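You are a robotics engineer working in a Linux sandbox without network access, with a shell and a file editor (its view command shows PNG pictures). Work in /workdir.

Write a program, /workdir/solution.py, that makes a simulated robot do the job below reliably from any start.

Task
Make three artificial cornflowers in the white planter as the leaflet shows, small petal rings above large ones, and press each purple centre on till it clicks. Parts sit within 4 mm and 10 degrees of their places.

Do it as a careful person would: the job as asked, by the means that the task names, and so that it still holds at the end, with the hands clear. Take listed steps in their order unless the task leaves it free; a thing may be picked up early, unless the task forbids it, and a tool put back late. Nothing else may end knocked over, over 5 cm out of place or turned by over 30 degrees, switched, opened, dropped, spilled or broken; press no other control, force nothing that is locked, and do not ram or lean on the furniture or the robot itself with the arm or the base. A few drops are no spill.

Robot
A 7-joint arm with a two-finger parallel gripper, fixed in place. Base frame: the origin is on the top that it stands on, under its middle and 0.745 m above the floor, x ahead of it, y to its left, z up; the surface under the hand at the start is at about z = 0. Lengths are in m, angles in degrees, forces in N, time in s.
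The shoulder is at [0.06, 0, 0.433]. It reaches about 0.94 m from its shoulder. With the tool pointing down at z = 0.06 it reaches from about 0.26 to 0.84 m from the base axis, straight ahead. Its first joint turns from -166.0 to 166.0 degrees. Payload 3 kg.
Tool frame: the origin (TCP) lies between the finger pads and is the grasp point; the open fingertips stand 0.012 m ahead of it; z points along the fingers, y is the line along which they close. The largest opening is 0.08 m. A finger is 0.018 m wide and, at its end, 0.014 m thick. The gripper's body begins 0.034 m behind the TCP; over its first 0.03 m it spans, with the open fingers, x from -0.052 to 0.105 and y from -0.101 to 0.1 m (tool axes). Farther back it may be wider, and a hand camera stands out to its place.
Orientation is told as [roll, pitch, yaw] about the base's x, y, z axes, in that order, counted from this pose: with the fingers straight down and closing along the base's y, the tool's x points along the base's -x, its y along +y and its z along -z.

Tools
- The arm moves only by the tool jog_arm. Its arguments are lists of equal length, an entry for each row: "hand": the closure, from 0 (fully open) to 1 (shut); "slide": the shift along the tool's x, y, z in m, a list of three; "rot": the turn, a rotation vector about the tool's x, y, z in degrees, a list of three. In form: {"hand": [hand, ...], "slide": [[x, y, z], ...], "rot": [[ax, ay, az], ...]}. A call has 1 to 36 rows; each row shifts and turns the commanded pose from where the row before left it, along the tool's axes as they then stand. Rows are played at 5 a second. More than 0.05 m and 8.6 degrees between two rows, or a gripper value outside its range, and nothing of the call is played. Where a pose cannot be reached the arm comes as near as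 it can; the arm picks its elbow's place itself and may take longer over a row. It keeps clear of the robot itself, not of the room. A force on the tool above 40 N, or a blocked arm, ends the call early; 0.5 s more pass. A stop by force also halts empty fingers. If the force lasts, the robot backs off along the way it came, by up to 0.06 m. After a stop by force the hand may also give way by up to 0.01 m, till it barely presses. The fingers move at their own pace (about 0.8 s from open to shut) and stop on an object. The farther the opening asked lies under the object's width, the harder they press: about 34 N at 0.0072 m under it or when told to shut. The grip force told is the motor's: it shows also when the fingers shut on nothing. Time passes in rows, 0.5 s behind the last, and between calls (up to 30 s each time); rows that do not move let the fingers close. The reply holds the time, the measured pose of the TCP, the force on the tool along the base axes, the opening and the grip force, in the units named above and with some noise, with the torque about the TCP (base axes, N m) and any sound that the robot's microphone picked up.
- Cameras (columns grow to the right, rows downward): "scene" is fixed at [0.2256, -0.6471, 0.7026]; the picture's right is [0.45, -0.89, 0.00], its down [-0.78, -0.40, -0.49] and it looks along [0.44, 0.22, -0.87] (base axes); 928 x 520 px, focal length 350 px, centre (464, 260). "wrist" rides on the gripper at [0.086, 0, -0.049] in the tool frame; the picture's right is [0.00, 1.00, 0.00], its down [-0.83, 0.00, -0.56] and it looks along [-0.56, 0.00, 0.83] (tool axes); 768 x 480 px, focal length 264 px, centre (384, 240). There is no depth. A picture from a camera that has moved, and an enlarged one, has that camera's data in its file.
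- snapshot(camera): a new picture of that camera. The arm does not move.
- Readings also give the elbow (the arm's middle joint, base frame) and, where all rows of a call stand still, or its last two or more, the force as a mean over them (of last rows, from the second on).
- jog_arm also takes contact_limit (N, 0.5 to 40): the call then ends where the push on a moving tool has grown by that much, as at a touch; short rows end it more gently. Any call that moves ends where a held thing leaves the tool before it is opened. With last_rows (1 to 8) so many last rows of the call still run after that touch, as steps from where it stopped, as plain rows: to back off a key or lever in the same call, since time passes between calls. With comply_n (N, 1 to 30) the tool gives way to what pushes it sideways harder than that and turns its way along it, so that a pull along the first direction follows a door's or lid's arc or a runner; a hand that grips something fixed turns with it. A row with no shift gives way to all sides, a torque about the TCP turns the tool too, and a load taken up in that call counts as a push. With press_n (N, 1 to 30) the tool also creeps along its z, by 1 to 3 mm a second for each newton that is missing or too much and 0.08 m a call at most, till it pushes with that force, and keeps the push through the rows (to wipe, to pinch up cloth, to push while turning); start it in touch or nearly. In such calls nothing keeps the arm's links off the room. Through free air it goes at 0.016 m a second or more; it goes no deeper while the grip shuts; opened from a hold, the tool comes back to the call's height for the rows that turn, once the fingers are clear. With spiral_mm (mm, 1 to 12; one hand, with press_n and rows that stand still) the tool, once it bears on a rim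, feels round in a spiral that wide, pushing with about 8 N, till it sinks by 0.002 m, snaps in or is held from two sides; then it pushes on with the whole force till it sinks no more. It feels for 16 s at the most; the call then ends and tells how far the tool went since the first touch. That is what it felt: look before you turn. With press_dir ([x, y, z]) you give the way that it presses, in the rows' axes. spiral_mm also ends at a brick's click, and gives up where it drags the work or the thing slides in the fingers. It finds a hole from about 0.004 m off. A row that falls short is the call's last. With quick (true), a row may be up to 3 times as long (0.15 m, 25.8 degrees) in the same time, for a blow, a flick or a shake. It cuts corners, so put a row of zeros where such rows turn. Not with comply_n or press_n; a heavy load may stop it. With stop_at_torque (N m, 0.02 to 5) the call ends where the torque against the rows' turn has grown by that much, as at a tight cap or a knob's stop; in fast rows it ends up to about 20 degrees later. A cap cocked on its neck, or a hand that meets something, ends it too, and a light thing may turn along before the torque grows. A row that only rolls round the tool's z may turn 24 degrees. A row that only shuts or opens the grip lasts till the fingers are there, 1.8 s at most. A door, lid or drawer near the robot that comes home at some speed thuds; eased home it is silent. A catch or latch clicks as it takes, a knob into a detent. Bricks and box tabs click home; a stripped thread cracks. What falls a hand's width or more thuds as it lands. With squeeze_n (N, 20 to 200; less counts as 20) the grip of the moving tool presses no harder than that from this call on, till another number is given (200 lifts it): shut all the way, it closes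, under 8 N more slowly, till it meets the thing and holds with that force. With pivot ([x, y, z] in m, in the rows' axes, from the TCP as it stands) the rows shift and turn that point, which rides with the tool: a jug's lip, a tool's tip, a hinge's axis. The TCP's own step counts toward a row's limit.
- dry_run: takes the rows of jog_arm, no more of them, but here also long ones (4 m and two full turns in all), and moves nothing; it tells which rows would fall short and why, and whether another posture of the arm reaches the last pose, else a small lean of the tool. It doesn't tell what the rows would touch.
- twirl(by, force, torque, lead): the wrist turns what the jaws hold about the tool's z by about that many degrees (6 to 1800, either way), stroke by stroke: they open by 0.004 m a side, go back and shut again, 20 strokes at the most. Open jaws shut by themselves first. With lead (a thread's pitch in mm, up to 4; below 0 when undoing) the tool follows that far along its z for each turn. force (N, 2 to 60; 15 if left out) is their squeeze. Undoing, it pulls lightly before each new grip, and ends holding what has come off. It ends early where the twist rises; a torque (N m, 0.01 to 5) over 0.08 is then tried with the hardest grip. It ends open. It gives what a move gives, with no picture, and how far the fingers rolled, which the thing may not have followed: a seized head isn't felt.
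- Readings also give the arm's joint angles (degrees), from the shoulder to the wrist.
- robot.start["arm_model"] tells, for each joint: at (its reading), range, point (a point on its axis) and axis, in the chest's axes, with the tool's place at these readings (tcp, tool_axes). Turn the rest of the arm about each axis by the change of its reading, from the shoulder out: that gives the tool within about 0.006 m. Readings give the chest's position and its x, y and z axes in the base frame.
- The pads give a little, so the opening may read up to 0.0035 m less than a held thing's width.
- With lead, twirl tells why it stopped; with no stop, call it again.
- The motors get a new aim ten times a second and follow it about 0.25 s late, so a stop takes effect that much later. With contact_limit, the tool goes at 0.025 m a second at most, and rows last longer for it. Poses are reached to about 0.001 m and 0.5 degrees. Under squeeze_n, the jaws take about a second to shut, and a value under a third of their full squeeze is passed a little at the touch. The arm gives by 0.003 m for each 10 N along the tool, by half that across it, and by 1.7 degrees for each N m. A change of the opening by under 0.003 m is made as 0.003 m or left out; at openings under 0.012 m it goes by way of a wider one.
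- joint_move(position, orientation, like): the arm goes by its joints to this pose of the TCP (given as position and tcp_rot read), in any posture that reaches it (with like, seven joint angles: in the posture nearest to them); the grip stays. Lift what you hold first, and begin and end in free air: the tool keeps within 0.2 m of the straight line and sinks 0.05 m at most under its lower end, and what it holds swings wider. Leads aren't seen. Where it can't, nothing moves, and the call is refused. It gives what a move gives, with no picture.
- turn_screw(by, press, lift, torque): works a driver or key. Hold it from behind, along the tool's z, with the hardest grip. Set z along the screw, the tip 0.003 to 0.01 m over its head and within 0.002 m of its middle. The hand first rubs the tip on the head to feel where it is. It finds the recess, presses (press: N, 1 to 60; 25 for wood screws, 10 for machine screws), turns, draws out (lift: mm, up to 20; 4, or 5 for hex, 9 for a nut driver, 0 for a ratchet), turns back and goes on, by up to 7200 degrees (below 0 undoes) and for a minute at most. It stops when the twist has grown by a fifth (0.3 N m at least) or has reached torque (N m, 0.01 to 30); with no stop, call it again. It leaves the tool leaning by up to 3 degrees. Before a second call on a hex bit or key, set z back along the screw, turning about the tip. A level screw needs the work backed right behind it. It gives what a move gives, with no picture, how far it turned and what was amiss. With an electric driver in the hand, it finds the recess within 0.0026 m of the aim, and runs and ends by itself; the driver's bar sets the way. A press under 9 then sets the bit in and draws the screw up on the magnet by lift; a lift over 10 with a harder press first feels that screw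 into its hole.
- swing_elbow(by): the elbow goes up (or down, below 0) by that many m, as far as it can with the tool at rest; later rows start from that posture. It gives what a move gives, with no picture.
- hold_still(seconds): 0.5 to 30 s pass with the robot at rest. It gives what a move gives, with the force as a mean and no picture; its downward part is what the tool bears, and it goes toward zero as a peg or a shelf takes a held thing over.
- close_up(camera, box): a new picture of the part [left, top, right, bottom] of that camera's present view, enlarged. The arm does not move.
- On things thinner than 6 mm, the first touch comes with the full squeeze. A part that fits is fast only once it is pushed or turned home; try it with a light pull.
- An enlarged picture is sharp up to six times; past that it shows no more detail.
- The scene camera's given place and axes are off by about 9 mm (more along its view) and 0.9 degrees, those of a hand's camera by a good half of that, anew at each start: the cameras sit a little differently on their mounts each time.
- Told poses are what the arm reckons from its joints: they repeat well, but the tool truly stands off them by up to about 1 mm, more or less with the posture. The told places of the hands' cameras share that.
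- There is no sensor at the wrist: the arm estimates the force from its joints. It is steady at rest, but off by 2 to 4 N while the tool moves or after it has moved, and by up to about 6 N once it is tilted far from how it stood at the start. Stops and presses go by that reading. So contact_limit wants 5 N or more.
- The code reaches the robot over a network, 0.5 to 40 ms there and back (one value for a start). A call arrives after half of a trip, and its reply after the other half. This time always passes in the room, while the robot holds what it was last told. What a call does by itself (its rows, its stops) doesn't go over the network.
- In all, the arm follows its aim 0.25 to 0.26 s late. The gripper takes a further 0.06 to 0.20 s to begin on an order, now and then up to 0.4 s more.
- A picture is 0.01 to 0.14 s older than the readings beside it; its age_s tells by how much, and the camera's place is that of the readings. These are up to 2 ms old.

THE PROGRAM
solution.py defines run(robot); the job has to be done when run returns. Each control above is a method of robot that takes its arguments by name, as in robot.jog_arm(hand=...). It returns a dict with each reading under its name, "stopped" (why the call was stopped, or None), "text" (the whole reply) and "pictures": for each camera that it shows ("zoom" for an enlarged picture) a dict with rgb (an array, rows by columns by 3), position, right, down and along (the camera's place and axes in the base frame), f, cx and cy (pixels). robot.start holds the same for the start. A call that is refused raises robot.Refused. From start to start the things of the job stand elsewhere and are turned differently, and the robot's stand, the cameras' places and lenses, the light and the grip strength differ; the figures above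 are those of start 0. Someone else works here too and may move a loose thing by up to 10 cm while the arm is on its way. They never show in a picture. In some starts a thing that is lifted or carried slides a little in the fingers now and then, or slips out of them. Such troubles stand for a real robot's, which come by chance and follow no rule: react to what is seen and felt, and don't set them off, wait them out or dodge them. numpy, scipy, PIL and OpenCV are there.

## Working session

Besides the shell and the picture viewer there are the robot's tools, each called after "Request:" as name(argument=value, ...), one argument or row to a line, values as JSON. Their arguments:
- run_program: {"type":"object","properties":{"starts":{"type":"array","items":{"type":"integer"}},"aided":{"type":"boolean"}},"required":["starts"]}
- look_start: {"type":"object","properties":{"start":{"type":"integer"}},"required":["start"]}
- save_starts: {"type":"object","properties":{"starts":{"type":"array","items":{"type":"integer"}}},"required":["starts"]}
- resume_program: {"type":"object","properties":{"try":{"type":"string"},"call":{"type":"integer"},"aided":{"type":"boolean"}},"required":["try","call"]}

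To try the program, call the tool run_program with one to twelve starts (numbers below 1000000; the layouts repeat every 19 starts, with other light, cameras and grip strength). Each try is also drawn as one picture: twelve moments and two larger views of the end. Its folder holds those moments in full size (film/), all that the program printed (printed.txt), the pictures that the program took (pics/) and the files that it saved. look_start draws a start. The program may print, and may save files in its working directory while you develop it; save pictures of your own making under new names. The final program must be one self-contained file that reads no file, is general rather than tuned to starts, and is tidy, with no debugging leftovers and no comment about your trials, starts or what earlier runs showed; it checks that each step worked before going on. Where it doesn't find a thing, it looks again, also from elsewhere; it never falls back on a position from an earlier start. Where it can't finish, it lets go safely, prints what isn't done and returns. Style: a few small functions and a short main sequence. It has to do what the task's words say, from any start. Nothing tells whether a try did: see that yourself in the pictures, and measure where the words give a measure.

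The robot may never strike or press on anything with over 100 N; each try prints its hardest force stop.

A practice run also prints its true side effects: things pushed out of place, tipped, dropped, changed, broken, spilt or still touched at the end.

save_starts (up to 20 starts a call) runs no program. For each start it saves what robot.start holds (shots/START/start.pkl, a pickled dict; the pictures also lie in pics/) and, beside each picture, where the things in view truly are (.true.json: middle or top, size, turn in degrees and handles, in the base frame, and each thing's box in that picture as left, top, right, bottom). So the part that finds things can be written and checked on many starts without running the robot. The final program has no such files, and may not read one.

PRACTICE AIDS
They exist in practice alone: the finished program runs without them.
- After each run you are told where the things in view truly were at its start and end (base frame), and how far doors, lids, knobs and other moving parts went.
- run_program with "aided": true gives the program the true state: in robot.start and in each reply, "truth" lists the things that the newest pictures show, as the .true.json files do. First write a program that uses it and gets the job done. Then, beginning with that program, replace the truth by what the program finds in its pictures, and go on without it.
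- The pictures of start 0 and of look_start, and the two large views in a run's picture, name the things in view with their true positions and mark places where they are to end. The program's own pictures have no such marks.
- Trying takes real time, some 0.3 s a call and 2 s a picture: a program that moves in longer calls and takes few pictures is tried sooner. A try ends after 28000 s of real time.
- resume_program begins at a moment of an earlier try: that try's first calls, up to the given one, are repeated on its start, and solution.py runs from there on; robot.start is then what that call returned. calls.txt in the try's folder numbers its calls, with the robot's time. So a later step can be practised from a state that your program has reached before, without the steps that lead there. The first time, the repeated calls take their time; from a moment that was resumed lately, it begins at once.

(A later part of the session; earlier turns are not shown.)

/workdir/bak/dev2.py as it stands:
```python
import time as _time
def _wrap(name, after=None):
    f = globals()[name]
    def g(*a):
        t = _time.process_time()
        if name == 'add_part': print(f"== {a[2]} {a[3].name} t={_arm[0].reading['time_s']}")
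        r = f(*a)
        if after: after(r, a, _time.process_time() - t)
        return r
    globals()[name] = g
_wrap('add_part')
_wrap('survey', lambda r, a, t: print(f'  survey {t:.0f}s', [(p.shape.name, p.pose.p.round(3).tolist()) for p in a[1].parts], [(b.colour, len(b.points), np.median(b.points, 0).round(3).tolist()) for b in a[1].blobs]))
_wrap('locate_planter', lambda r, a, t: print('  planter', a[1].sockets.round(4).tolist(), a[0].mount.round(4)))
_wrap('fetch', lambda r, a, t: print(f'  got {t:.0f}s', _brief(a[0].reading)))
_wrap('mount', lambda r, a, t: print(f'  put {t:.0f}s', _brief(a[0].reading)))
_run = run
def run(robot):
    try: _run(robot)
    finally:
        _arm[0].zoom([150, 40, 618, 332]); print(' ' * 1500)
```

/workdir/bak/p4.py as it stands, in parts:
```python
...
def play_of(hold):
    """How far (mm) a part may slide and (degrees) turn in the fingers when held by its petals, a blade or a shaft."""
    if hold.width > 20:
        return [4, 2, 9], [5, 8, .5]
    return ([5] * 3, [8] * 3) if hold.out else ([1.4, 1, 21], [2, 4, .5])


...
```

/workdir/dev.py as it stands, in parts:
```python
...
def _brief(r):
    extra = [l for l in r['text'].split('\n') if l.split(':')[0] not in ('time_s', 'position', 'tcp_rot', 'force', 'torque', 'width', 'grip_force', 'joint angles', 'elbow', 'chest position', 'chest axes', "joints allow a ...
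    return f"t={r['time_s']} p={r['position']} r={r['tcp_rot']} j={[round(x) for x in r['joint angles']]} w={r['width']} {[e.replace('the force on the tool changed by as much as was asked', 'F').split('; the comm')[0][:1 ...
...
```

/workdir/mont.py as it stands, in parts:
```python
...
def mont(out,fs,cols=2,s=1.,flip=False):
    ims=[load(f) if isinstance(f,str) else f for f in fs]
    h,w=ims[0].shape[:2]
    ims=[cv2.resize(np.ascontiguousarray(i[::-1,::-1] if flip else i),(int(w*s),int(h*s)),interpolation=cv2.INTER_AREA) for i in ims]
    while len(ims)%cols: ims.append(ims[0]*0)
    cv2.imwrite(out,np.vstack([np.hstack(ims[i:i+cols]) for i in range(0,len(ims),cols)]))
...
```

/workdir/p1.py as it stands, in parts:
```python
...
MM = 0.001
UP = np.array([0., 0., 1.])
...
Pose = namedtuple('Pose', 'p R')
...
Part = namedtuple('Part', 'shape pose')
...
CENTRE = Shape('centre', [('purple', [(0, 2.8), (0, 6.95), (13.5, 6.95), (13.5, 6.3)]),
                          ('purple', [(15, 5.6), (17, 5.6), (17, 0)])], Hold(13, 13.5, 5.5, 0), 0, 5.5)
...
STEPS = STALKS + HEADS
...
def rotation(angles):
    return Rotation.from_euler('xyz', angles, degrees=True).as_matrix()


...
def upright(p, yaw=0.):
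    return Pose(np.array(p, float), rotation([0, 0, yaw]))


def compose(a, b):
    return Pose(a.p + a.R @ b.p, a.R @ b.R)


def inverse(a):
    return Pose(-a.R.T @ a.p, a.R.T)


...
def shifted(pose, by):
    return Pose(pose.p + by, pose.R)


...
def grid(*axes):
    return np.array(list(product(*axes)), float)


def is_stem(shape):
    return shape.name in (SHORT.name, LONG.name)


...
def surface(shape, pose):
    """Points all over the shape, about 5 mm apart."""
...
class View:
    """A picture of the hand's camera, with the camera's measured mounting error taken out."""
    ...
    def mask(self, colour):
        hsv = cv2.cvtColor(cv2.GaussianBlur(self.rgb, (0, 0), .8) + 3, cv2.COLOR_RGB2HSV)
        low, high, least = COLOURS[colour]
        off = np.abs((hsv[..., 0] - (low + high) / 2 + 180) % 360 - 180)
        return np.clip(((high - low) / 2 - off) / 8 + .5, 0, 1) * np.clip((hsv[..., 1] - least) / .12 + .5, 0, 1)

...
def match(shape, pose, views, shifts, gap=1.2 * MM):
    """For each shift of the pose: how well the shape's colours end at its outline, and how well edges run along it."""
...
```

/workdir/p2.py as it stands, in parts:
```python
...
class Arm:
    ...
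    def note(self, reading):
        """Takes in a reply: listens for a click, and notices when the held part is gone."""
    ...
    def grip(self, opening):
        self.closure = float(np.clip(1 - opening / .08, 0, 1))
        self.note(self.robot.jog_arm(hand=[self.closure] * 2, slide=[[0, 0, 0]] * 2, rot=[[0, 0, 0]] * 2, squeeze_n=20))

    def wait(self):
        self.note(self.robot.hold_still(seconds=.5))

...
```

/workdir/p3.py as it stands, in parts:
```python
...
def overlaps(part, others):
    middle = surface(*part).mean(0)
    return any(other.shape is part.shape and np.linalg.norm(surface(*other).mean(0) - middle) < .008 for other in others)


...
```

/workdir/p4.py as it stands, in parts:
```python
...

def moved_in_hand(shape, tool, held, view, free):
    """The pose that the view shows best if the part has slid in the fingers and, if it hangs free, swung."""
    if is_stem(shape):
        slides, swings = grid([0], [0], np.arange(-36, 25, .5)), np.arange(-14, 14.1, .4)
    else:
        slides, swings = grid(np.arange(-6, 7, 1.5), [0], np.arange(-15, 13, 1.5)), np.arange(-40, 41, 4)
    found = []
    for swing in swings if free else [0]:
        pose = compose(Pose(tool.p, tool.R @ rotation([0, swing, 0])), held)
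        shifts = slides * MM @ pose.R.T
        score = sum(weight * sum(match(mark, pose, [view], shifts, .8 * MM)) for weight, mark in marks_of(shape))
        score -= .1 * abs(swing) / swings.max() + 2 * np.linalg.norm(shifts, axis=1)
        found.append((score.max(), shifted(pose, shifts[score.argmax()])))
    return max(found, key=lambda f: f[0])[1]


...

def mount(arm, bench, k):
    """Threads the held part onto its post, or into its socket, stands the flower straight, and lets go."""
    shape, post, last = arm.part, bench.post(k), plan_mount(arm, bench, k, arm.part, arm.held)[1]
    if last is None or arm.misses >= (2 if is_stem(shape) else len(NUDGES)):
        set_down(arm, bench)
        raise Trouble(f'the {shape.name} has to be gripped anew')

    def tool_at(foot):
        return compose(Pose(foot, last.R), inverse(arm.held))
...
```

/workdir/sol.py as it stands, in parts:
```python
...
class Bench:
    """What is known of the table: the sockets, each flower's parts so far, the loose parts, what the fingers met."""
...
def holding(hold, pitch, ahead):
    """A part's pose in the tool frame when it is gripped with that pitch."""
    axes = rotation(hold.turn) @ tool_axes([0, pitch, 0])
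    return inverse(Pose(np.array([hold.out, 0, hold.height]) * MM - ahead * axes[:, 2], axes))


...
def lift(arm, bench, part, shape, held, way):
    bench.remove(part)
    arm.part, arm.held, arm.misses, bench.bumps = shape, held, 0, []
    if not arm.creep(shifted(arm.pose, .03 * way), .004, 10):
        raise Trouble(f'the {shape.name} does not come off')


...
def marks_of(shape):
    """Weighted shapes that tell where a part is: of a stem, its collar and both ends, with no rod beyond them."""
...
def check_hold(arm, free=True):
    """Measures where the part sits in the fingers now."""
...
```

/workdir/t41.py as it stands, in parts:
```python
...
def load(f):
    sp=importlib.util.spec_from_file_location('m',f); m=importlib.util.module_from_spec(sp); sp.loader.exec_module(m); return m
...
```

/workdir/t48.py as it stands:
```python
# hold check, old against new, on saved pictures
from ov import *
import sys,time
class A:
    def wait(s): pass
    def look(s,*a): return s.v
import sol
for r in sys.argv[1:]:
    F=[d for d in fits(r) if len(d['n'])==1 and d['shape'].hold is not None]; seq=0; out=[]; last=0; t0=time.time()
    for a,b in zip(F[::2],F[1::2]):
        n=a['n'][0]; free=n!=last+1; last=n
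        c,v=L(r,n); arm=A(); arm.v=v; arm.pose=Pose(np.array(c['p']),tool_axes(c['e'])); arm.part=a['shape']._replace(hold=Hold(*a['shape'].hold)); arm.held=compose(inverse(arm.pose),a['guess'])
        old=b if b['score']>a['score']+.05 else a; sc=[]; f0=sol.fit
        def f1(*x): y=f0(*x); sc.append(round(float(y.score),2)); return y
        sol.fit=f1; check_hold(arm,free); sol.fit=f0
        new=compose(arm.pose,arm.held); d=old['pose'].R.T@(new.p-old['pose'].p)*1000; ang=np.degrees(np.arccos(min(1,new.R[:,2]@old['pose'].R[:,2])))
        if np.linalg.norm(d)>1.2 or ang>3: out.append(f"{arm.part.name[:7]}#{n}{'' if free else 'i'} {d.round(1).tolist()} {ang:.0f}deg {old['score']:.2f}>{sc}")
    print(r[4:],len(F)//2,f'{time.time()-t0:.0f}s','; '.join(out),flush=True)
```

```bash
cd /workdir && python3 - <<'E'
import re
s=open('p4.py').read()
old=s[s.index("def moved_in_hand"):s.index("def mount(")]
print(old)
E
python3 - <<'E'
import pickle
d=pickle.load(open('/workdir/shots/0/start.pkl','rb'))
print(d.keys()); print(d['arm_model'])
E
cat runs/025_start69/printed.txt | tail -30 | cut -c1-250 | head -40
```

```text
def moved_in_hand(shape, tool, held, view, free):
    """The pose that the view shows best if the part has slid in the fingers and, if it hangs free, swung."""
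    if is_stem(shape):
        slides, swings = grid([0], [0], np.arange(-36, 25, .5)), np.arange(-14, 14.1, .4)
    else:
        slides, swings = grid(np.arange(-6, 7, 1.5), [0], np.arange(-15, 13, 1.5)), np.arange(-40, 41, 4)
    found = []
    for swing in swings if free else [0]:
        pose = compose(Pose(tool.p, tool.R @ rotation([0, swing, 0])), held)
        shifts = slides * MM @ pose.R.T
        score = sum(weight * sum(match(mark, pose, [view], shifts, .8 * MM)) for weight, mark in marks_of(shape))
        score -= .1 * abs(swing) / swings.max() + 2 * np.linalg.norm(shifts, axis=1)
        found.append((score.max(), shifted(pose, shifts[score.argmax()])))
    return max(found, key=lambda f: f[0])[1]


def check_hold(arm, free=True):
    """Measures where the part sits in the fingers now."""
    arm.wait()
    shape, guess = arm.part, compose(arm.pose, arm.held)
    view = arm.look(surface(shape, guess), .018)
    turn = [5, 8, .5] if shape.hold.width > 20 else [8, 8, 8] if shape.hold.out else [2, 4, .5]
    guesses = guess, moved_in_hand(shape, arm.pose, arm.held, view, free)
    stayed, moved = (fit(shape, pose, [view], [1.6, 1.2, 1.6], turn) for pose in guesses)
    found = moved if is_stem(shape) or moved.score > stayed.score + .07 else stayed
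    if found.score > .3:
        arm.held = compose(inverse(arm.pose), found.pose)



dict_keys(['stopped', 'text', 'time_s', 'position', 'tcp_rot', 'force', 'torque', 'width', 'grip_force', 'joint angles', 'elbow', 'chest position', 'chest axes', 'pictures', 'arm_model'])
{'at': [16.36, -15.69, -44.07, 147.35, -15.49, 45.15, -15.69], 'range': [[-164.0, 164.0], [-99.0, 99.0], [-164.0, 164.0], [6.0, 174.0], [-164.0, 164.0], [-33.0, 179.0], [-209.0, 119.0]], 'point': [[0.06, 0.0, 0.0], [0.06, 0.0, 0.0], [-0.022, -0.0241, 0.3043], [0.0489, -0.0631, 0.3203], [0.3591, -0.1725, 0.1056], [0.3591, -0.1725, 0.1056], [0.4437, -0.1962, -0.0014]], 'axis': [[0.0, 0.0, 1.0], [-0.2817, 0.9595, 0.0], [-0.2595, -0.0762, 0.9627], [0.4401, 0.878, 0.1881], [0.6823, -0.1908, -0.7057], [0.2683, 0.9633, -0.0011], [-0.001, -0.0008, -1.0]], 'slides': [False, False, False, False, False, False, False], 'tcp': [0.4436, -0.1963, -0.1014], 'tool_axes': [[-1.0, -0.0022, 0.001], [-0.0022, 1.0, -0.0008], [-0.001, -0.0008, -1.0]]}
  planter [[0.3393, -0.3811, 0.0548], [0.4247, -0.3468, 0.0548], [0.51, -0.3124, 0.0548]] [-0.001  -0.0032 -0.0022  0.0015 -0.0024  0.0026]
  fit centre [203, 204] at [ 0.5112 -0.3195  0.1768] d=[-1.6 -7.  -2.8] tilt=0.7 s=0.35 c=-0.02
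  survey 14s 0 missing ['centre'] []
Adding the centre to flower 3: no centre is to be seen.
  planter [[0.3393, -0.3811, 0.0548], [0.4247, -0.3468, 0.0548], [0.51, -0.3124, 0.0548]] [-0.001  -0.0032 -0.0022  0.0015 -0.0024  0.0026]
  fit centre [225, 226] at [ 0.5115 -0.316   0.1722] d=[ 0.  -3.9 -7.5] tilt=0.7 s=0.35 c=-0.04
  survey 14s 0 missing ['centre'] []
Adding the centre to flower 3: no centre is to be seen.
  planter [[0.3393, -0.3811, 0.0548], [0.4247, -0.3468, 0.0548], [0.51, -0.3124, 0.0548]] [-0.001  -0.0032 -0.0022  0.0015 -0.0024  0.0026]
  fit centre [247, 248] at [ 0.5111 -0.3193  0.1755] d=[-1.6 -6.8 -4.1] tilt=1.0 s=0.34 c=0.01
  survey 14s 0 missing ['centre'] []
Adding the centre to flower 3: no centre is to be seen.
  planter [[0.3393, -0.3811, 0.0548], [0.4247, -0.3468, 0.0548], [0.51, -0.3124, 0.0548]] [-0.001  -0.0032 -0.0022  0.0015 -0.0024  0.0026]
  fit centre [269, 270] at [ 0.5112 -0.3157  0.1716] d=[-0.1 -3.5 -8.1] tilt=0.1 s=0.34 c=-0.02
  survey 14s 0 missing ['centre'] []
Adding the centre to flower 3: no centre is to be seen.
  planter [[0.3393, -0.3811, 0.0548], [0.4247, -0.3468, 0.0548], [0.51, -0.3124, 0.0548]] [-0.001  -0.0032 -0.0022  0.0015 -0.0024  0.0026]
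  fit centre [291, 292] at [ 0.5111 -0.3192  0.1764] d=[-1.6 -6.7 -3.3] tilt=0.9 s=0.35 c=-0.00
  survey 14s 0 missing ['centre'] []
Adding the centre to flower 3: no centre is to be seen.
  planter [[0.3393, -0.3811, 0.0548], [0.4247, -0.3468, 0.0548], [0.51, -0.3124, 0.0548]] [-0.001  -0.0032 -0.0022  0.0015 -0.0024  0.0026]
  fit centre [313, 314] at [ 0.5112 -0.3157  0.172 ] d=[-0.2 -3.5 -7.6] tilt=0.2 s=0.36 c=-0.02
  survey 14s 0 missing ['centre'] []
Adding the centre to flower 3: no centre is to be seen.
Not done: Adding the centre to flower 3.
Flower 1 is complete.
Flower 2 is complete.
Flower 3 still lacks: centre.
mem 406
                                                                                                                                                                                                                                                          
```

```bash
cd /workdir && python3 - <<'E'
s=open('p4.py').read()
old=s[s.index("def moved_in_hand"):s.index("def check_hold(")]
new='''def play_of(shape):
    """The slides (mm) and swings (degrees) that a part can make in the fingers without falling out."""
    if is_stem(shape):
        return grid([0], [0], np.arange(-36, 25, .5)), np.arange(-14, 14.1, .4)
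    if shape.name == CENTRE.name:
        return grid([0], [0], np.arange(-4.5, 2, 1.5)), np.arange(-4, 5, 4)
    return grid(np.arange(-6, 7, 1.5), [0], np.arange(-15, 13, 1.5)), np.arange(-40, 41, 4)


def moved_in_hand(shape, tool, held, view, free):
    """The pose that the view shows best if the part has slid in the fingers and, if it hangs free, swung."""
    (slides, swings), found = play_of(shape), []
    for swing in swings if free else [0]:
        pose = compose(Pose(tool.p, tool.R @ rotation([0, swing, 0])), held)
        shifts = slides * MM @ pose.R.T
        score = sum(weight * sum(match(mark, pose, [view], shifts, .8 * MM)) for weight, mark in marks_of(shape))
        score -= .1 * abs(swing) / swings.max() + 2 * np.linalg.norm(shifts, axis=1)
        found.append((score.max(), shifted(pose, shifts[score.argmax()])))
    return max(found, key=lambda f: f[0])[1]


'''
s=s.replace(old,new); open('p4.py','w').write(s)
s=open('p3.py').read()
s=s.replace('''    middle = surface(*part).mean(0)
    return any(other.shape is part.shape and np.linalg.norm(surface(*other).mean(0) - middle) < .008 for other in others)
''','''    middles = [surface(*other).mean(0) for other in others if other.shape is part.shape]
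    return any(np.linalg.norm(surface(*part).mean(0) - middle) < .008 for middle in middles)
''')
open('p3.py','w').write(s)
E
cat > dev5.py <<'E'
MODEL = {'at': [16.36, -15.69, -44.07, 147.35, -15.49, 45.15, -15.69], 'range': [[-164.0, 164.0], [-99.0, 99.0], [-164.0, 164.0], [6.0, 174.0], [-164.0, 164.0], [-33.0, 179.0], [-209.0, 119.0]], 'point': [[0.06, 0.0, 0.0], [0.06, 0.0, 0.0], [-0.022, -0.0241, 0.3043], [0.0489, -0.0631, 0.3203], [0.3591, -0.1725, 0.1056], [0.3591, -0.1725, 0.1056], [0.4437, -0.1962, -0.0014]], 'axis': [[0.0, 0.0, 1.0], [-0.2817, 0.9595, 0.0], [-0.2595, -0.0762, 0.9627], [0.4401, 0.878, 0.1881], [0.6823, -0.1908, -0.7057], [0.2683, 0.9633, -0.0011], [-0.001, -0.0008, -1.0]], 'tcp': [0.4436, -0.1963, -0.1014], 'tool_axes': [[-1.0, -0.0022, 0.001], [-0.0022, 1.0, -0.0008], [-0.001, -0.0008, -1.0]]}
def _run(robot):
    robot.start.setdefault('arm_model', MODEL)
    arm, bench = Arm(robot), Bench()
    arm.mount = np.array(MOUNT); bench.sockets = np.array(SOCKETS)
    for k, shape in STEPS[:-1]: bench.stacks[k].append(shape)
    part = Part(CENTRE, upright(AT)); arm.closure = 1 - arm.reading['width'] / .08
    print(_brief(arm.reading))
    held = compose(inverse(arm.pose), part.pose); held = Pose(held.p, holding(CENTRE.hold, arm.reading['tcp_rot'][1], .0055).R)
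    try:
        arm.grip(OPENING); print(_brief(arm.reading), arm.reading['grip_force'])
        lift(arm, bench, part, CENTRE, held, UP); print(_brief(arm.reading), arm.reading['grip_force'])
        mount(arm, bench, 2)
    except Trouble as t:
        print(t)
        for i in range(10):
            r = robot.snapshot(camera='scene')
            print(r['time_s'], [(t['centre'], t['tilt']) for t in r.get('truth', []) if 'centre' in t['name'] and t['centre'][2] < .15], [l for l in r['text'].split('\n') if 'heard' in l])
            if i > 4: arm.wait()
E
cat > mk5.sh <<'E'
cat p1.py p2.py p3.py p4.py > sol.py; cat sol.py dev.py dev2.py > solution.py; echo "$1" >> solution.py; cat dev5.py >> solution.py; python3 -c "import solution"
E
bash mk5.sh 'OPENING=0; AT=[0.7797,-0.4367,0.0089]; SOCKETS=[[0.3393, -0.3811, 0.0548], [0.4247, -0.3468, 0.0548], [0.51, -0.3124, 0.0548]]; MOUNT=[-0.001,-0.0032,-0.0022,0.0015,-0.0024,0.0026]'
(python3 t48.py 025_start66 024_start63 025_start72 025_start76 025_start67 025_start68 024_start57 024_start58 024_start60 > t48.out 2>&1 &)
```

```text
(no output)
```

Request:
resume_program(
  try="025_start69",
  call=862,
  aided=true,
)

```text
start 69: the program crashed; ended at 1267 s after 5 calls; force stops 0; side effects: none; picture: runs/026_start69/film.png
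truly, at the start (base frame, m): flower planter middle [0.425, -0.346, 0.029], turned 22.0 degrees; short flower stem middle [0.136, -0.241, 0.073], turned -3.0 degrees; leaf pair middle [0.077, -0.308, 0.024], turned 5.0 degrees; flower cup middle [0.052, -0.427, 0.033], turned -3.0 degrees; large blue petal ring middle [0.766, -0.252, 0.015], turned 0.0 degrees; small blue petal ring middle [0.629, -0.34, 0.016], turned 0.0 degrees; long flower stem middle [0.209, -0.247, 0.091], turned -3.0 degrees; leaf pair middle [0.189, -0.314, 0.024], turned -9.0 degrees; flower cup middle [0.127, -0.431, 0.033], turned -3.0 degrees; large yellow petal ring middle [0.656, -0.252, 0.015], turned 0.0 degrees; small yellow petal ring middle [0.781, -0.34, 0.016], turned 0.0 degrees; short flower stem middle [0.062, -0.237, 0.073], turned -3.0 degrees; leaf pair middle [0.13, -0.366, 0.024], turned 0.0 degrees; flower cup middle [0.202, -0.435, 0.033], turned -3.0 degrees; pink bud ring middle [0.705, -0.36, 0.02], turned 0.0 degrees; flower centre middle [0.63, -0.435, 0.017], turned 0.0 degrees
truly, at the end (base frame, m): flower planter middle [0.425, -0.346, 0.029], turned 22.0 degrees; short flower stem middle [0.51, -0.311, 0.085], turned 36.0 degrees; leaf pair middle [0.511, -0.311, 0.096], turned 57.0 degrees; flower cup middle [0.51, -0.311, 0.162], turned 33.0 degrees; large blue petal ring middle [0.339, -0.381, 0.168], turned -86.0 degrees; small blue petal ring middle [0.34, -0.38, 0.178], turned 165.0 degrees; long flower stem middle [0.425, -0.346, 0.103], turned 7.0 degrees; leaf pair middle [0.34, -0.38, 0.096], turned 47.0 degrees; flower cup middle [0.426, -0.346, 0.197], turned 41.0 degrees; large yellow petal ring middle [0.426, -0.346, 0.203], turned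 -62.0 degrees; small yellow petal ring middle [0.425, -0.346, 0.213], turned -9.0 degrees; short flower stem middle [0.34, -0.38, 0.085], turned 12.0 degrees; leaf pair middle [0.425, -0.345, 0.118], turned 7.0 degrees; flower cup middle [0.339, -0.38, 0.162], turned 16.0 degrees; pink bud ring middle [0.51, -0.311, 0.173], turned -16.0 degrees; flower centre middle [0.339, -0.38, 0.188], turned -5.0 degrees
                                                                                                                                                                                                                                                                                                                                                                                                                                                                                                                                                                                                                                                                                                                                                                                                                                                                                                                                                                                                                                                                                                  
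Traceback (most recent call last):
  File "solution.py", line 1441, in _run
    mount(arm, bench, 2)
    ~~~~~^^^^^^^^^^^^^^^
  File "solution.py", line 1395, in g
    r = f(*a)
  File "solution.py", line 1187, in mount
    arm.follow(low_way(arm, bench, lookout))
    ~~~~~~~~~~^^^^^^^^^^^^^^^^^^^^^^^^^^^^^^
  File "solution.py", line 426, in follow
    self.note(self.robot.jog_arm(hand=[self.closure] * len(rot), slide=slide, rot=rot, **options))
    ~~~~~~~~~^^^^^^^^^^^^^^^^^^^^^^^^^^^^^^^^^^^^^^^^^^^^^^^^^^^^^^^^^^^^^^^^^^^^^^^^^^^^^^^^^^^^^
  File "solution.py", line 1363, in _note2
    return _note(s, r)
  File "solution.py", line 418, in note
    raise Trouble(f'the {name} slipped out of the fingers')
<run_path>.Trouble: the centre slipped out of the fingers

During handling of the above exception, another exception occurred:

Traceback (most recent call last):
  File "solution.py", line 1424, in run
    try: _run(robot)
         ~~~~^^^^^^^
  File "solution.py", line 1446, in _run
    print(r['time_s'], [(t['centre'], t['tilt']) for t in r.get('truth', []) if 'centre' in t['name'] and t['centre'][2] < .15], [l for l in r['text'].split('\n') if 'heard' in l])
          ~^^^^^^^^^^
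KeyError: 'time_s'
```

```bash
cd /workdir; cat t48.out; grep -v '^ *$' runs/026_start69/printed.txt | cut -c1-250 | head -12; ls runs | tail -3
```

```text
start66 51 17s 
start63 51 17s leaf pa#56 [0.4, -0.0, -0.1] 3deg 0.48>[0.5, 0.48]
start72 54 19s 
start76 54 18s cup#161 [-5.3, -0.5, 12.4] 8deg 0.41>[0.4, 0.48]
start67 51 17s small y#206 [1.8, 0.0, -1.8] 9deg 0.75>[0.75, 0.86]; small y#209 [0.9, 0.1, -1.6] 4deg 0.76>[0.77, 0.84]; centre#215 [0.3, 0.1, 13.5] 0deg 0.41>[0.35, 0.35]; centre#218 [-0.0, -0.1, -13.3] 1deg 0.41>[0.33, 0.33]
start68 51 18s short s#50 [1.4, 0.2, -1.1] 1deg 0.71>[0.71, 0.68]; short s#51i [-0.8, 0.1, -1.4] 1deg 0.48>[0.48, 0.47]
start57 51 18s short s#38 [14.9, -0.7, -1.9] 8deg 0.72>[0.71, 0.6]
start58 51 18s short s#38 [4.1, -0.2, -0.4] 2deg 0.72>[0.72, 0.67]; short s#51i [-0.4, 0.1, -1.5] 0deg 0.48>[0.48, 0.47]
start60 51 17s 
t=1256.3 p=[0.7777, -0.4348, 0.0275] r=[-0.4, 29.5, 153.0] j=[-33, 89, 3, 42, 1, 20, -188] w=0.032 
t=1258.5 p=[0.7777, -0.4349, 0.0276] r=[-0.3, 29.6, 153.0] j=[-33, 89, 3, 42, 1, 20, -188] w=0.0134  19.9
t=1260.6 p=[0.7773, -0.4351, 0.058] r=[-0.3, 29.5, 153.0] j=[-33, 81, 4, 52, 1, 17, -187] w=0.0134  20.2
   ! t=1267.0 p=[0.637, -0.3725, 0.157] r=[3.6, -1.3, 47.9] j=[-16, 49, -21, 89, 24, 50, -95] w=0.0 ['heard: thud', 'stopped in row 23: the held thing left the tool']
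the centre slipped out of the fingers
mem 112
Traceback (most recent call last):
  File "solution.py", line 1441, in _run
    mount(arm, bench, 2)
    ~~~~~^^^^^^^^^^^^^^^
  File "solution.py", line 1395, in g
    r = f(*a)
025_start77
025_start78
026_start69
```

```bash
cd /workdir && python3 - <<'E'
s=open('dev5.py').read()
i=s.index("    try:\n")
s=s[:i]+'''    def where(tag):
        r = robot.snapshot(camera='wrist'); c = [t for t in r.get('truth', []) if 'centre' in t['name']]
        c = [t for t in c if abs(t['centre'][0] - arm.pose.p[0]) < .05 or t['centre'][2] < .15]
        print(tag, arm.reading['time_s'], arm.reading['width'], arm.reading['grip_force'], [(t['centre'], (arm.pose.R.T @ (t['centre'] - arm.pose.p) * 1000).round(1).tolist(), t['tilt']) for t in c])
    try:
        where('open')
        arm.grip(OPENING); where('gripped')
        lift(arm, bench, part, CENTRE, held, UP); where('lifted')
        for i in range(WAITS):
            arm.note(robot.hold_still(seconds=2)); where('wait')
        mount(arm, bench, 2); print('mounted')
    except Trouble as t:
        print(t)
        for i in range(5):
            r = robot.snapshot(camera='scene')
            print([(t['centre'], t['tilt']) for t in r.get('truth', []) if 'centre' in t['name'] and t['centre'][2] < .15])
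            arm.wait()
'''
open('dev5.py','w').write(s)
s=open('dev2.py').read(); print(s[-400:])
E
echo 'AT=[0.7797,-0.4367,0.0089]; SOCKETS=[[0.3393, -0.3811, 0.0548], [0.4247, -0.3468, 0.0548], [0.51, -0.3124, 0.0548]]; MOUNT=[-0.001,-0.0032,-0.0022,0.0015,-0.0024,0.0026]' > s69.txt
bash mk5.sh "OPENING=0; WAITS=6; $(cat s69.txt)"
```

```text
, 3)))
_wrap('plan_push', lambda r, a, t: print('  push', a[2], round(heading(a[3].R[:, 0]) - a[1].yaw()), '->', round(heading(a[4].R[:, 0]) - a[1].yaw()), r[-1].p.round(3), r[-1].R[:, 2].round(2)))
_run = run
def run(robot):
    try: _run(robot)
    finally:
        import resource
        _arm[0].zoom([150, 40, 618, 332]); print('mem', resource.getrusage(0).ru_maxrss // 1000); print(' ' * 1500)
```

Request:
resume_program(
  try="025_start69",
  call=862,
  aided=true,
)

```text
start 69: the program ran to its end; ended at 1308 s after 42 calls; force stops 0; side effects: none; picture: runs/027_start69/film.png
truly, at the start (base frame, m): flower planter middle [0.425, -0.346, 0.029], turned 22.0 degrees; short flower stem middle [0.136, -0.241, 0.073], turned -3.0 degrees; leaf pair middle [0.077, -0.308, 0.024], turned 5.0 degrees; flower cup middle [0.052, -0.427, 0.033], turned -3.0 degrees; large blue petal ring middle [0.766, -0.252, 0.015], turned 0.0 degrees; small blue petal ring middle [0.629, -0.34, 0.016], turned 0.0 degrees; long flower stem middle [0.209, -0.247, 0.091], turned -3.0 degrees; leaf pair middle [0.189, -0.314, 0.024], turned -9.0 degrees; flower cup middle [0.127, -0.431, 0.033], turned -3.0 degrees; large yellow petal ring middle [0.656, -0.252, 0.015], turned 0.0 degrees; small yellow petal ring middle [0.781, -0.34, 0.016], turned 0.0 degrees; short flower stem middle [0.062, -0.237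, 0.073], turned -3.0 degrees; leaf pair middle [0.13, -0.366, 0.024], turned 0.0 degrees; flower cup middle [0.202, -0.435, 0.033], turned -3.0 degrees; pink bud ring middle [0.705, -0.36, 0.02], turned 0.0 degrees; flower centre middle [0.63, -0.435, 0.017], turned 0.0 degrees
truly, at the end (base frame, m): flower planter middle [0.425, -0.346, 0.029], turned 22.0 degrees; leaf pair middle [0.511, -0.311, 0.096], turned 57.0 degrees; flower cup middle [0.51, -0.311, 0.162], turned 33.0 degrees; large blue petal ring middle [0.339, -0.381, 0.168], turned -86.0 degrees; small blue petal ring middle [0.34, -0.38, 0.178], turned 165.0 degrees; long flower stem middle [0.425, -0.346, 0.103], turned 7.0 degrees; leaf pair middle [0.34, -0.38, 0.096], turned 47.0 degrees; flower cup middle [0.425, -0.346, 0.197], turned 41.0 degrees; large yellow petal ring middle [0.426, -0.347, 0.203], turned -62.0 degrees; small yellow petal ring middle [0.425, -0.346, 0.213], turned -9.0 degrees; short flower stem middle [0.34, -0.38, 0.085], turned 12.0 degrees; leaf pair middle [0.425, -0.345, 0.118], turned 7.0 degrees; flower cup middle [0.339, -0.38, 0.162], turned 16.0 degrees; pink bud ring middle [0.51, -0.311, 0.173], turned -16.0 degrees; flower centre middle [0.339, -0.38, 0.188], turned -5.0 degrees; flower centre middle [0.425, -0.346, 0.223], turned 0.0 degrees
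t=1256.3 p=[0.7777, -0.4348, 0.0275] r=[-0.4, 29.5, 153.0] j=[-33, 89, 3, 42, 1, 20, -188] w=0.032 
open 1256.3 0.032 0.0 []
gripped 1258.6 0.0134 19.7 []
lifted 1260.7 0.0134 20.3 []
wait 1263.2 0.0134 19.4 []
wait 1265.8 0.0134 19.9 []
wait 1268.3 0.0134 20.5 []
wait 1270.8 0.0134 19.6 []
wait 1273.4 0.0134 19.8 []
wait 1275.9 0.0134 20.2 []
  fit pin [2, 3] at [ 0.5097 -0.3119  0.1879] d=[-0.3  0.5  0.1] tilt=0.1 s=0.67 c=0.40
  put 2s t=1308.2 p=[0.5216, -0.321, 0.2226] r=[0.1, 29.4, -38.3] j=[-2, 43, -41, 97, 26, 82, -14] w=0.0254 
mounted
mem 193
```

```bash
cd /workdir && python3 - <<'E'
s=open('dev5.py').read()
i=s.index("    def where(tag)")
s=s[:i]+'''    c = robot.snapshot(camera='scene')['pictures']['scene']
    d = (grid([.6, .95], [-.64, -.15], [0, .03]) - c['position']) @ np.array([c['right'], c['down'], c['along']]).T
    uv = np.array([c['cx'], c['cy']]) + c['f'] * d[:, :2] / d[:, 2:]
    box = np.r_[uv.min(0).clip(1), uv.max(0).clip(None, [927, 519])].tolist(); print(box)
    try:
        arm.grip(OPENING); print(_brief(arm.reading), arm.reading['grip_force'])
        lift(arm, bench, part, CENTRE, held, UP); print(_brief(arm.reading), arm.reading['grip_force'])
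        mount(arm, bench, 2); print('mounted')
    except Trouble as t:
        print(t)
        for i in range(7):
            r = robot.close_up(camera='scene', box=box)
            print([(t['centre'], t['tilt']) for t in r.get('truth', []) if 'centre' in t['name'] and t['centre'][2] < .15])
            arm.wait()
'''
open('dev5.py','w').write(s)
E
bash mk5.sh "OPENING=0; $(cat s69.txt)"
```

```text
(no output)
```

Request:
resume_program(
  try="025_start69",
  call=862,
  aided=true,
)

```text
start 69: the program ran to its end; ended at 1273 s after 19 calls; force stops 0; side effects: none; picture: runs/028_start69/film.png
truly, at the start (base frame, m): flower planter middle [0.425, -0.346, 0.029], turned 22.0 degrees; short flower stem middle [0.136, -0.241, 0.073], turned -3.0 degrees; leaf pair middle [0.077, -0.308, 0.024], turned 5.0 degrees; flower cup middle [0.052, -0.427, 0.033], turned -3.0 degrees; large blue petal ring middle [0.766, -0.252, 0.015], turned 0.0 degrees; small blue petal ring middle [0.629, -0.34, 0.016], turned 0.0 degrees; long flower stem middle [0.209, -0.247, 0.091], turned -3.0 degrees; leaf pair middle [0.189, -0.314, 0.024], turned -9.0 degrees; flower cup middle [0.127, -0.431, 0.033], turned -3.0 degrees; large yellow petal ring middle [0.656, -0.252, 0.015], turned 0.0 degrees; small yellow petal ring middle [0.781, -0.34, 0.016], turned 0.0 degrees; short flower stem middle [0.062, -0.237, 0.073], turned -3.0 degrees; leaf pair middle [0.13, -0.366, 0.024], turned 0.0 degrees; flower cup middle [0.202, -0.435, 0.033], turned -3.0 degrees; pink bud ring middle [0.705, -0.36, 0.02], turned 0.0 degrees; flower centre middle [0.63, -0.435, 0.017], turned 0.0 degrees
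truly, at the end (base frame, m): flower planter middle [0.425, -0.346, 0.029], turned 22.0 degrees; short flower stem middle [0.51, -0.311, 0.085], turned 36.0 degrees; leaf pair middle [0.511, -0.311, 0.096], turned 57.0 degrees; flower cup middle [0.51, -0.311, 0.162], turned 33.0 degrees; large blue petal ring middle [0.339, -0.381, 0.168], turned -86.0 degrees; small blue petal ring middle [0.34, -0.38, 0.178], turned 165.0 degrees; long flower stem middle [0.425, -0.346, 0.103], turned 7.0 degrees; leaf pair middle [0.34, -0.38, 0.096], turned 47.0 degrees; flower cup middle [0.426, -0.346, 0.197], turned 41.0 degrees; large yellow petal ring middle [0.426, -0.346, 0.203], turned -62.0 degrees; small yellow petal ring middle [0.425, -0.346, 0.213], turned -9.0 degrees; short flower stem middle [0.34, -0.38, 0.085], turned 12.0 degrees; leaf pair middle [0.425, -0.345, 0.118], turned 7.0 degrees; flower cup middle [0.339, -0.38, 0.162], turned 16.0 degrees; pink bud ring middle [0.51, -0.311, 0.173], turned -16.0 degrees; flower centre middle [0.339, -0.38, 0.188], turned -5.0 degrees
t=1256.3 p=[0.7777, -0.4348, 0.0275] r=[-0.4, 29.5, 153.0] j=[-33, 89, 3, 42, 1, 20, -188] w=0.032 
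[633.4090462921663, 183.62614971451342, 927.0, 477.84743677286633]
t=1258.5 p=[0.7777, -0.4349, 0.0276] r=[-0.3, 29.6, 153.0] j=[-33, 89, 3, 42, 1, 20, -188] w=0.0134  19.9
t=1260.7 p=[0.7775, -0.4352, 0.0576] r=[-0.3, 29.5, 153.0] j=[-33, 82, 4, 52, 1, 17, -187] w=0.0134  20.2
   ! t=1265.9 p=[0.645, -0.3767, 0.1389] r=[1.5, -2.0, 54.6] j=[-17, 52, -19, 88, 24, 46, -101] w=0.0 ['stopped in row 21: the held thing left the tool']
the centre slipped out of the fingers
[]
[]
[]
[]
[]
[]
[]
mem 111
```

```bash
cd /workdir && ls runs/028_start69/pics runs/028_start69/film; cat mont.py; python3 - <<'E'
import cv2,glob
from mont import mont
F=sorted(glob.glob('runs/028_start69/pics/*zoom*.png'))[:7]
mont('v/a.png',[cv2.resize(cv2.imread(f),(460,460)) for f in F[:4]],4)
E
```

```text
runs/028_start69/film:
00_1255s.png
01_1255s.png
02_1255s.png
03_1256s.png
04_1256s.png
05_1256s.png
06_1256s.png
07_1256s.png
08_1256s.png
09_1273s.png
10_1273s.png
11_1273s.png

runs/028_start69/pics:
922_scene.json
922_scene.png
926_zoom.json
926_zoom.png
928_zoom.json
928_zoom.png
930_zoom.json
930_zoom.png
932_zoom.json
932_zoom.png
934_zoom.json
934_zoom.png
936_zoom.json
936_zoom.png
938_zoom.json
938_zoom.png
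940_zoom.json
940_zoom.png
import sys,pickle,cv2,numpy as np
def load(f):
    return pickle.load(open(f,'rb'))['rgb'][...,::-1] if f.endswith('pkl') else cv2.imread(f)
def mont(out,fs,cols=2,s=1.,flip=False):
    ims=[load(f) if isinstance(f,str) else f for f in fs]
    h,w=ims[0].shape[:2]
    ims=[cv2.resize(np.ascontiguousarray(i[::-1,::-1] if flip else i),(int(w*s),int(h*s)),interpolation=cv2.INTER_AREA) for i in ims]
    while len(ims)%cols: ims.append(ims[0]*0)
    cv2.imwrite(out,np.vstack([np.hstack(ims[i:i+cols]) for i in range(0,len(ims),cols)]))
if __name__=='__main__':
    mont(sys.argv[1],sys.argv[5:],int(sys.argv[2]),float(sys.argv[3]),sys.argv[4]=='f')
```

View /workdir/v/a.png

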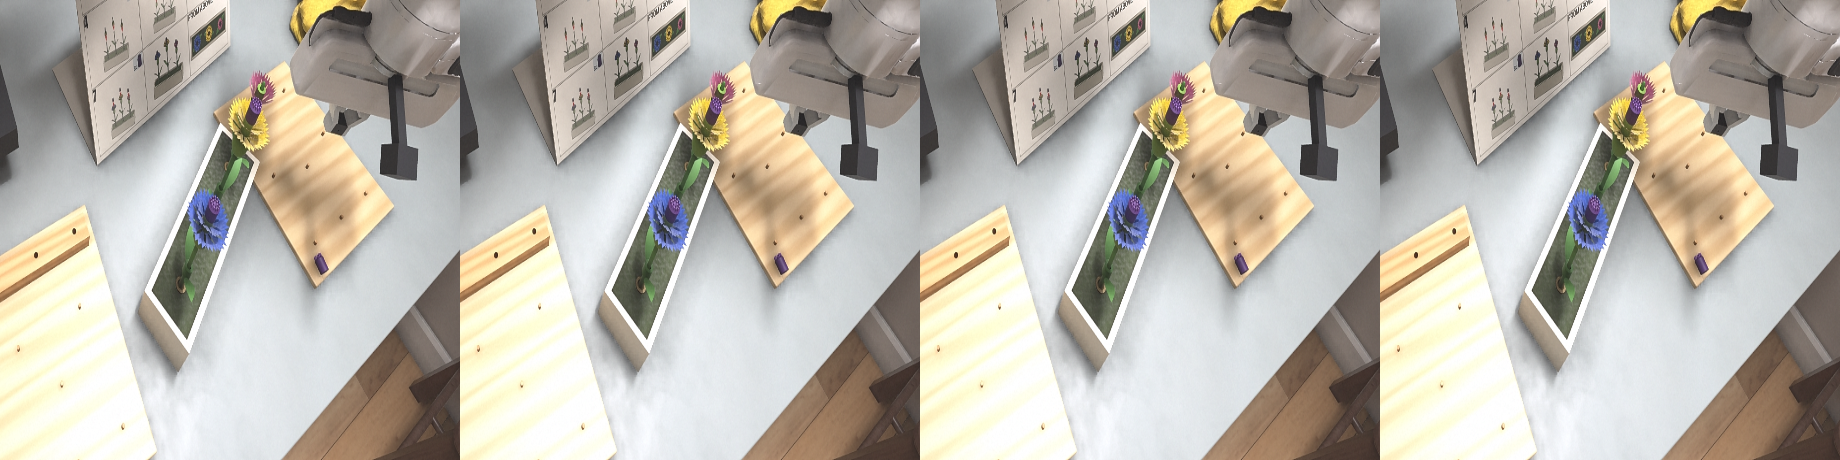

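```bash
cd /workdir && python3 - <<'E'
s=open('dev5.py').read()
i=s.index("    c = robot.snapshot")
s=s[:i]+'''    try:
        arm.grip(OPENING); print(_brief(arm.reading), arm.reading['grip_force'])
        lift(arm, bench, part, CENTRE, held, UP); print(_brief(arm.reading), arm.reading['grip_force'])
        mount(arm, bench, 2); print('mounted')
    except Trouble as t:
        print(t, arm.reading['grip_force'])
        arm.wait(); arm.wait()
        c = robot.snapshot(camera='scene')['pictures']['scene']; v = View(c, np.zeros(6))
        labels, n = ndimage.label(v.mask('purple') > .5)
        for k in range(1, n + 1):
            y, x = np.nonzero(labels == k); ray = v.axes @ [(x.mean() - v.middle[0]) / v.f, (y.mean() - v.middle[1]) / v.f, 1]
            if len(x) > 8: print('purple', len(x), (v.eye + ray * (.012 - v.eye[2]) / ray[2]).round(3))
'''
open('dev5.py','w').write(s)
E
bash mk5.sh "OPENING=.0131; $(cat s69.txt)"
```

```text
(no output)
```

Request:
resume_program(
  try="025_start69",
  call=862,
)

```text
start 69: the program ran to its end; ended at 1290 s after 25 calls; force stops 0; side effects: none; picture: runs/029_start69/film.png
truly, at the start (base frame, m): flower planter middle [0.425, -0.346, 0.029], turned 22.0 degrees; short flower stem middle [0.136, -0.241, 0.073], turned -3.0 degrees; leaf pair middle [0.077, -0.308, 0.024], turned 5.0 degrees; flower cup middle [0.052, -0.427, 0.033], turned -3.0 degrees; large blue petal ring middle [0.766, -0.252, 0.015], turned 0.0 degrees; small blue petal ring middle [0.629, -0.34, 0.016], turned 0.0 degrees; long flower stem middle [0.209, -0.247, 0.091], turned -3.0 degrees; leaf pair middle [0.189, -0.314, 0.024], turned -9.0 degrees; flower cup middle [0.127, -0.431, 0.033], turned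 -3.0 degrees; large yellow petal ring middle [0.656, -0.252, 0.015], turned 0.0 degrees; small yellow petal ring middle [0.781, -0.34, 0.016], turned 0.0 degrees; short flower stem middle [0.062, -0.237, 0.073], turned -3.0 degrees; leaf pair middle [0.13, -0.366, 0.024], turned 0.0 degrees; flower cup middle [0.202, -0.435, 0.033], turned -3.0 degrees; pink bud ring middle [0.705, -0.36, 0.02], turned 0.0 degrees; flower centre middle [0.63, -0.435, 0.017], turned 0.0 degrees
truly, at the end (base frame, m): flower planter middle [0.425, -0.346, 0.029], turned 22.0 degrees; leaf pair middle [0.511, -0.311, 0.096], turned 57.0 degrees; flower cup middle [0.51, -0.311, 0.162], turned 33.0 degrees; large blue petal ring middle [0.339, -0.381, 0.168], turned -86.0 degrees; small blue petal ring middle [0.34, -0.38, 0.178], turned 165.0 degrees; long flower stem middle [0.425, -0.346, 0.103], turned 7.0 degrees; leaf pair middle [0.34, -0.38, 0.096], turned 47.0 degrees; flower cup middle [0.425, -0.346, 0.197], turned 41.0 degrees; large yellow petal ring middle [0.426, -0.347, 0.203], turned -62.0 degrees; small yellow petal ring middle [0.425, -0.346, 0.213], turned -9.0 degrees; short flower stem middle [0.34, -0.38, 0.085], turned 12.0 degrees; leaf pair middle [0.425, -0.345, 0.118], turned 7.0 degrees; flower cup middle [0.339, -0.38, 0.162], turned 16.0 degrees; pink bud ring middle [0.511, -0.311, 0.173], turned -16.0 degrees; flower centre middle [0.339, -0.38, 0.188], turned -5.0 degrees; flower centre middle [0.425, -0.346, 0.223], turned 0.0 degrees
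t=1256.3 p=[0.7777, -0.4348, 0.0275] r=[-0.4, 29.5, 153.0] j=[-33, 89, 3, 42, 1, 20, -188] w=0.032 
t=1257.8 p=[0.7777, -0.4349, 0.0275] r=[-0.4, 29.5, 153.0] j=[-33, 89, 3, 42, 1, 20, -188] w=0.0144  0.0
t=1259.9 p=[0.777, -0.4352, 0.0577] r=[-0.3, 29.6, 153.0] j=[-33, 81, 4, 52, 1, 17, -187] w=0.0144  0.0
  fit pin [2, 3] at [ 0.5098 -0.3122  0.1871] d=[-0.2  0.2 -0.7] tilt=0.2 s=0.66 c=0.42
  put 2s t=1290.4 p=[0.5214, -0.3227, 0.2229] r=[-0.4, 29.5, -38.3] j=[-2, 44, -41, 96, 25, 82, -14] w=0.0254 
mounted
mem 193
```

View /workdir/runs/029_start69/film.png

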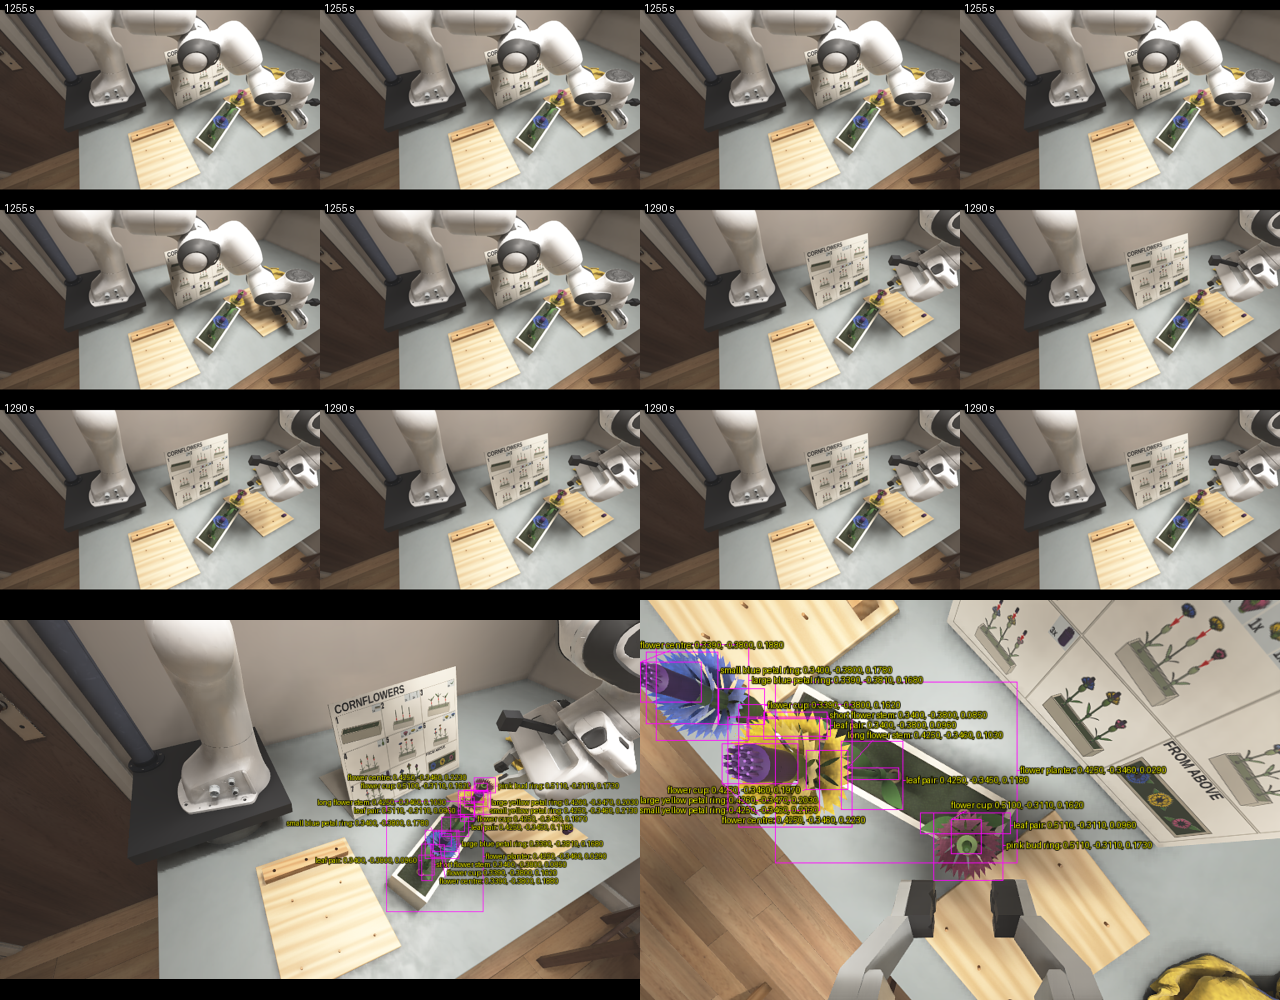

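```bash
cd /workdir && bash mk5.sh "OPENING=.0120; $(cat s69.txt)"
```

```text
(no output)
```

Request:
resume_program(
  try="025_start69",
  call=862,
)

```text
start 69: the program ran to its end; ended at 1291 s after 25 calls; force stops 0; side effects: none; picture: runs/030_start69/film.png
truly, at the start (base frame, m): flower planter middle [0.425, -0.346, 0.029], turned 22.0 degrees; short flower stem middle [0.136, -0.241, 0.073], turned -3.0 degrees; leaf pair middle [0.077, -0.308, 0.024], turned 5.0 degrees; flower cup middle [0.052, -0.427, 0.033], turned -3.0 degrees; large blue petal ring middle [0.766, -0.252, 0.015], turned 0.0 degrees; small blue petal ring middle [0.629, -0.34, 0.016], turned 0.0 degrees; long flower stem middle [0.209, -0.247, 0.091], turned -3.0 degrees; leaf pair middle [0.189, -0.314, 0.024], turned -9.0 degrees; flower cup middle [0.127, -0.431, 0.033], turned -3.0 degrees; large yellow petal ring middle [0.656, -0.252, 0.015], turned 0.0 degrees; small yellow petal ring middle [0.781, -0.34, 0.016], turned 0.0 degrees; short flower stem middle [0.062, -0.237, 0.073], turned -3.0 degrees; leaf pair middle [0.13, -0.366, 0.024], turned 0.0 degrees; flower cup middle [0.202, -0.435, 0.033], turned -3.0 degrees; pink bud ring middle [0.705, -0.36, 0.02], turned 0.0 degrees; flower centre middle [0.63, -0.435, 0.017], turned 0.0 degrees
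truly, at the end (base frame, m): flower planter middle [0.425, -0.346, 0.029], turned 22.0 degrees; leaf pair middle [0.511, -0.311, 0.096], turned 57.0 degrees; flower cup middle [0.51, -0.312, 0.162], turned 32.0 degrees; large blue petal ring middle [0.339, -0.381, 0.168], turned -86.0 degrees; small blue petal ring middle [0.34, -0.38, 0.178], turned 165.0 degrees; long flower stem middle [0.425, -0.346, 0.103], turned 7.0 degrees; leaf pair middle [0.34, -0.38, 0.096], turned 47.0 degrees; flower cup middle [0.425, -0.346, 0.197], turned 41.0 degrees; large yellow petal ring middle [0.426, -0.347, 0.203], turned -62.0 degrees; small yellow petal ring middle [0.425, -0.346, 0.213], turned -9.0 degrees; short flower stem middle [0.34, -0.38, 0.085], turned 12.0 degrees; leaf pair middle [0.425, -0.345, 0.118], turned 7.0 degrees; flower cup middle [0.339, -0.38, 0.162], turned 16.0 degrees; pink bud ring middle [0.511, -0.312, 0.173], turned -17.0 degrees; flower centre middle [0.339, -0.38, 0.188], turned -5.0 degrees; flower centre middle [0.425, -0.346, 0.223], turned 0.0 degrees
t=1256.3 p=[0.7777, -0.4348, 0.0275] r=[-0.4, 29.5, 153.0] j=[-33, 89, 3, 42, 1, 20, -188] w=0.032 
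t=1258.3 p=[0.7777, -0.4349, 0.0276] r=[-0.4, 29.5, 153.0] j=[-33, 89, 3, 42, 1, 20, -188] w=0.0134  19.0
t=1260.4 p=[0.777, -0.4351, 0.0572] r=[-0.3, 29.5, 153.0] j=[-33, 82, 4, 52, 1, 17, -187] w=0.0134  19.3
  fit pin [2, 3] at [ 0.5096 -0.3119  0.1876] d=[-0.4  0.5 -0.2] tilt=0.1 s=0.69 c=0.41
  put 2s t=1291.1 p=[0.5212, -0.3207, 0.2222] r=[0.0, 29.0, -38.1] j=[0, 44, -42, 97, 26, 81, -15] w=0.0253 
mounted
mem 193
```

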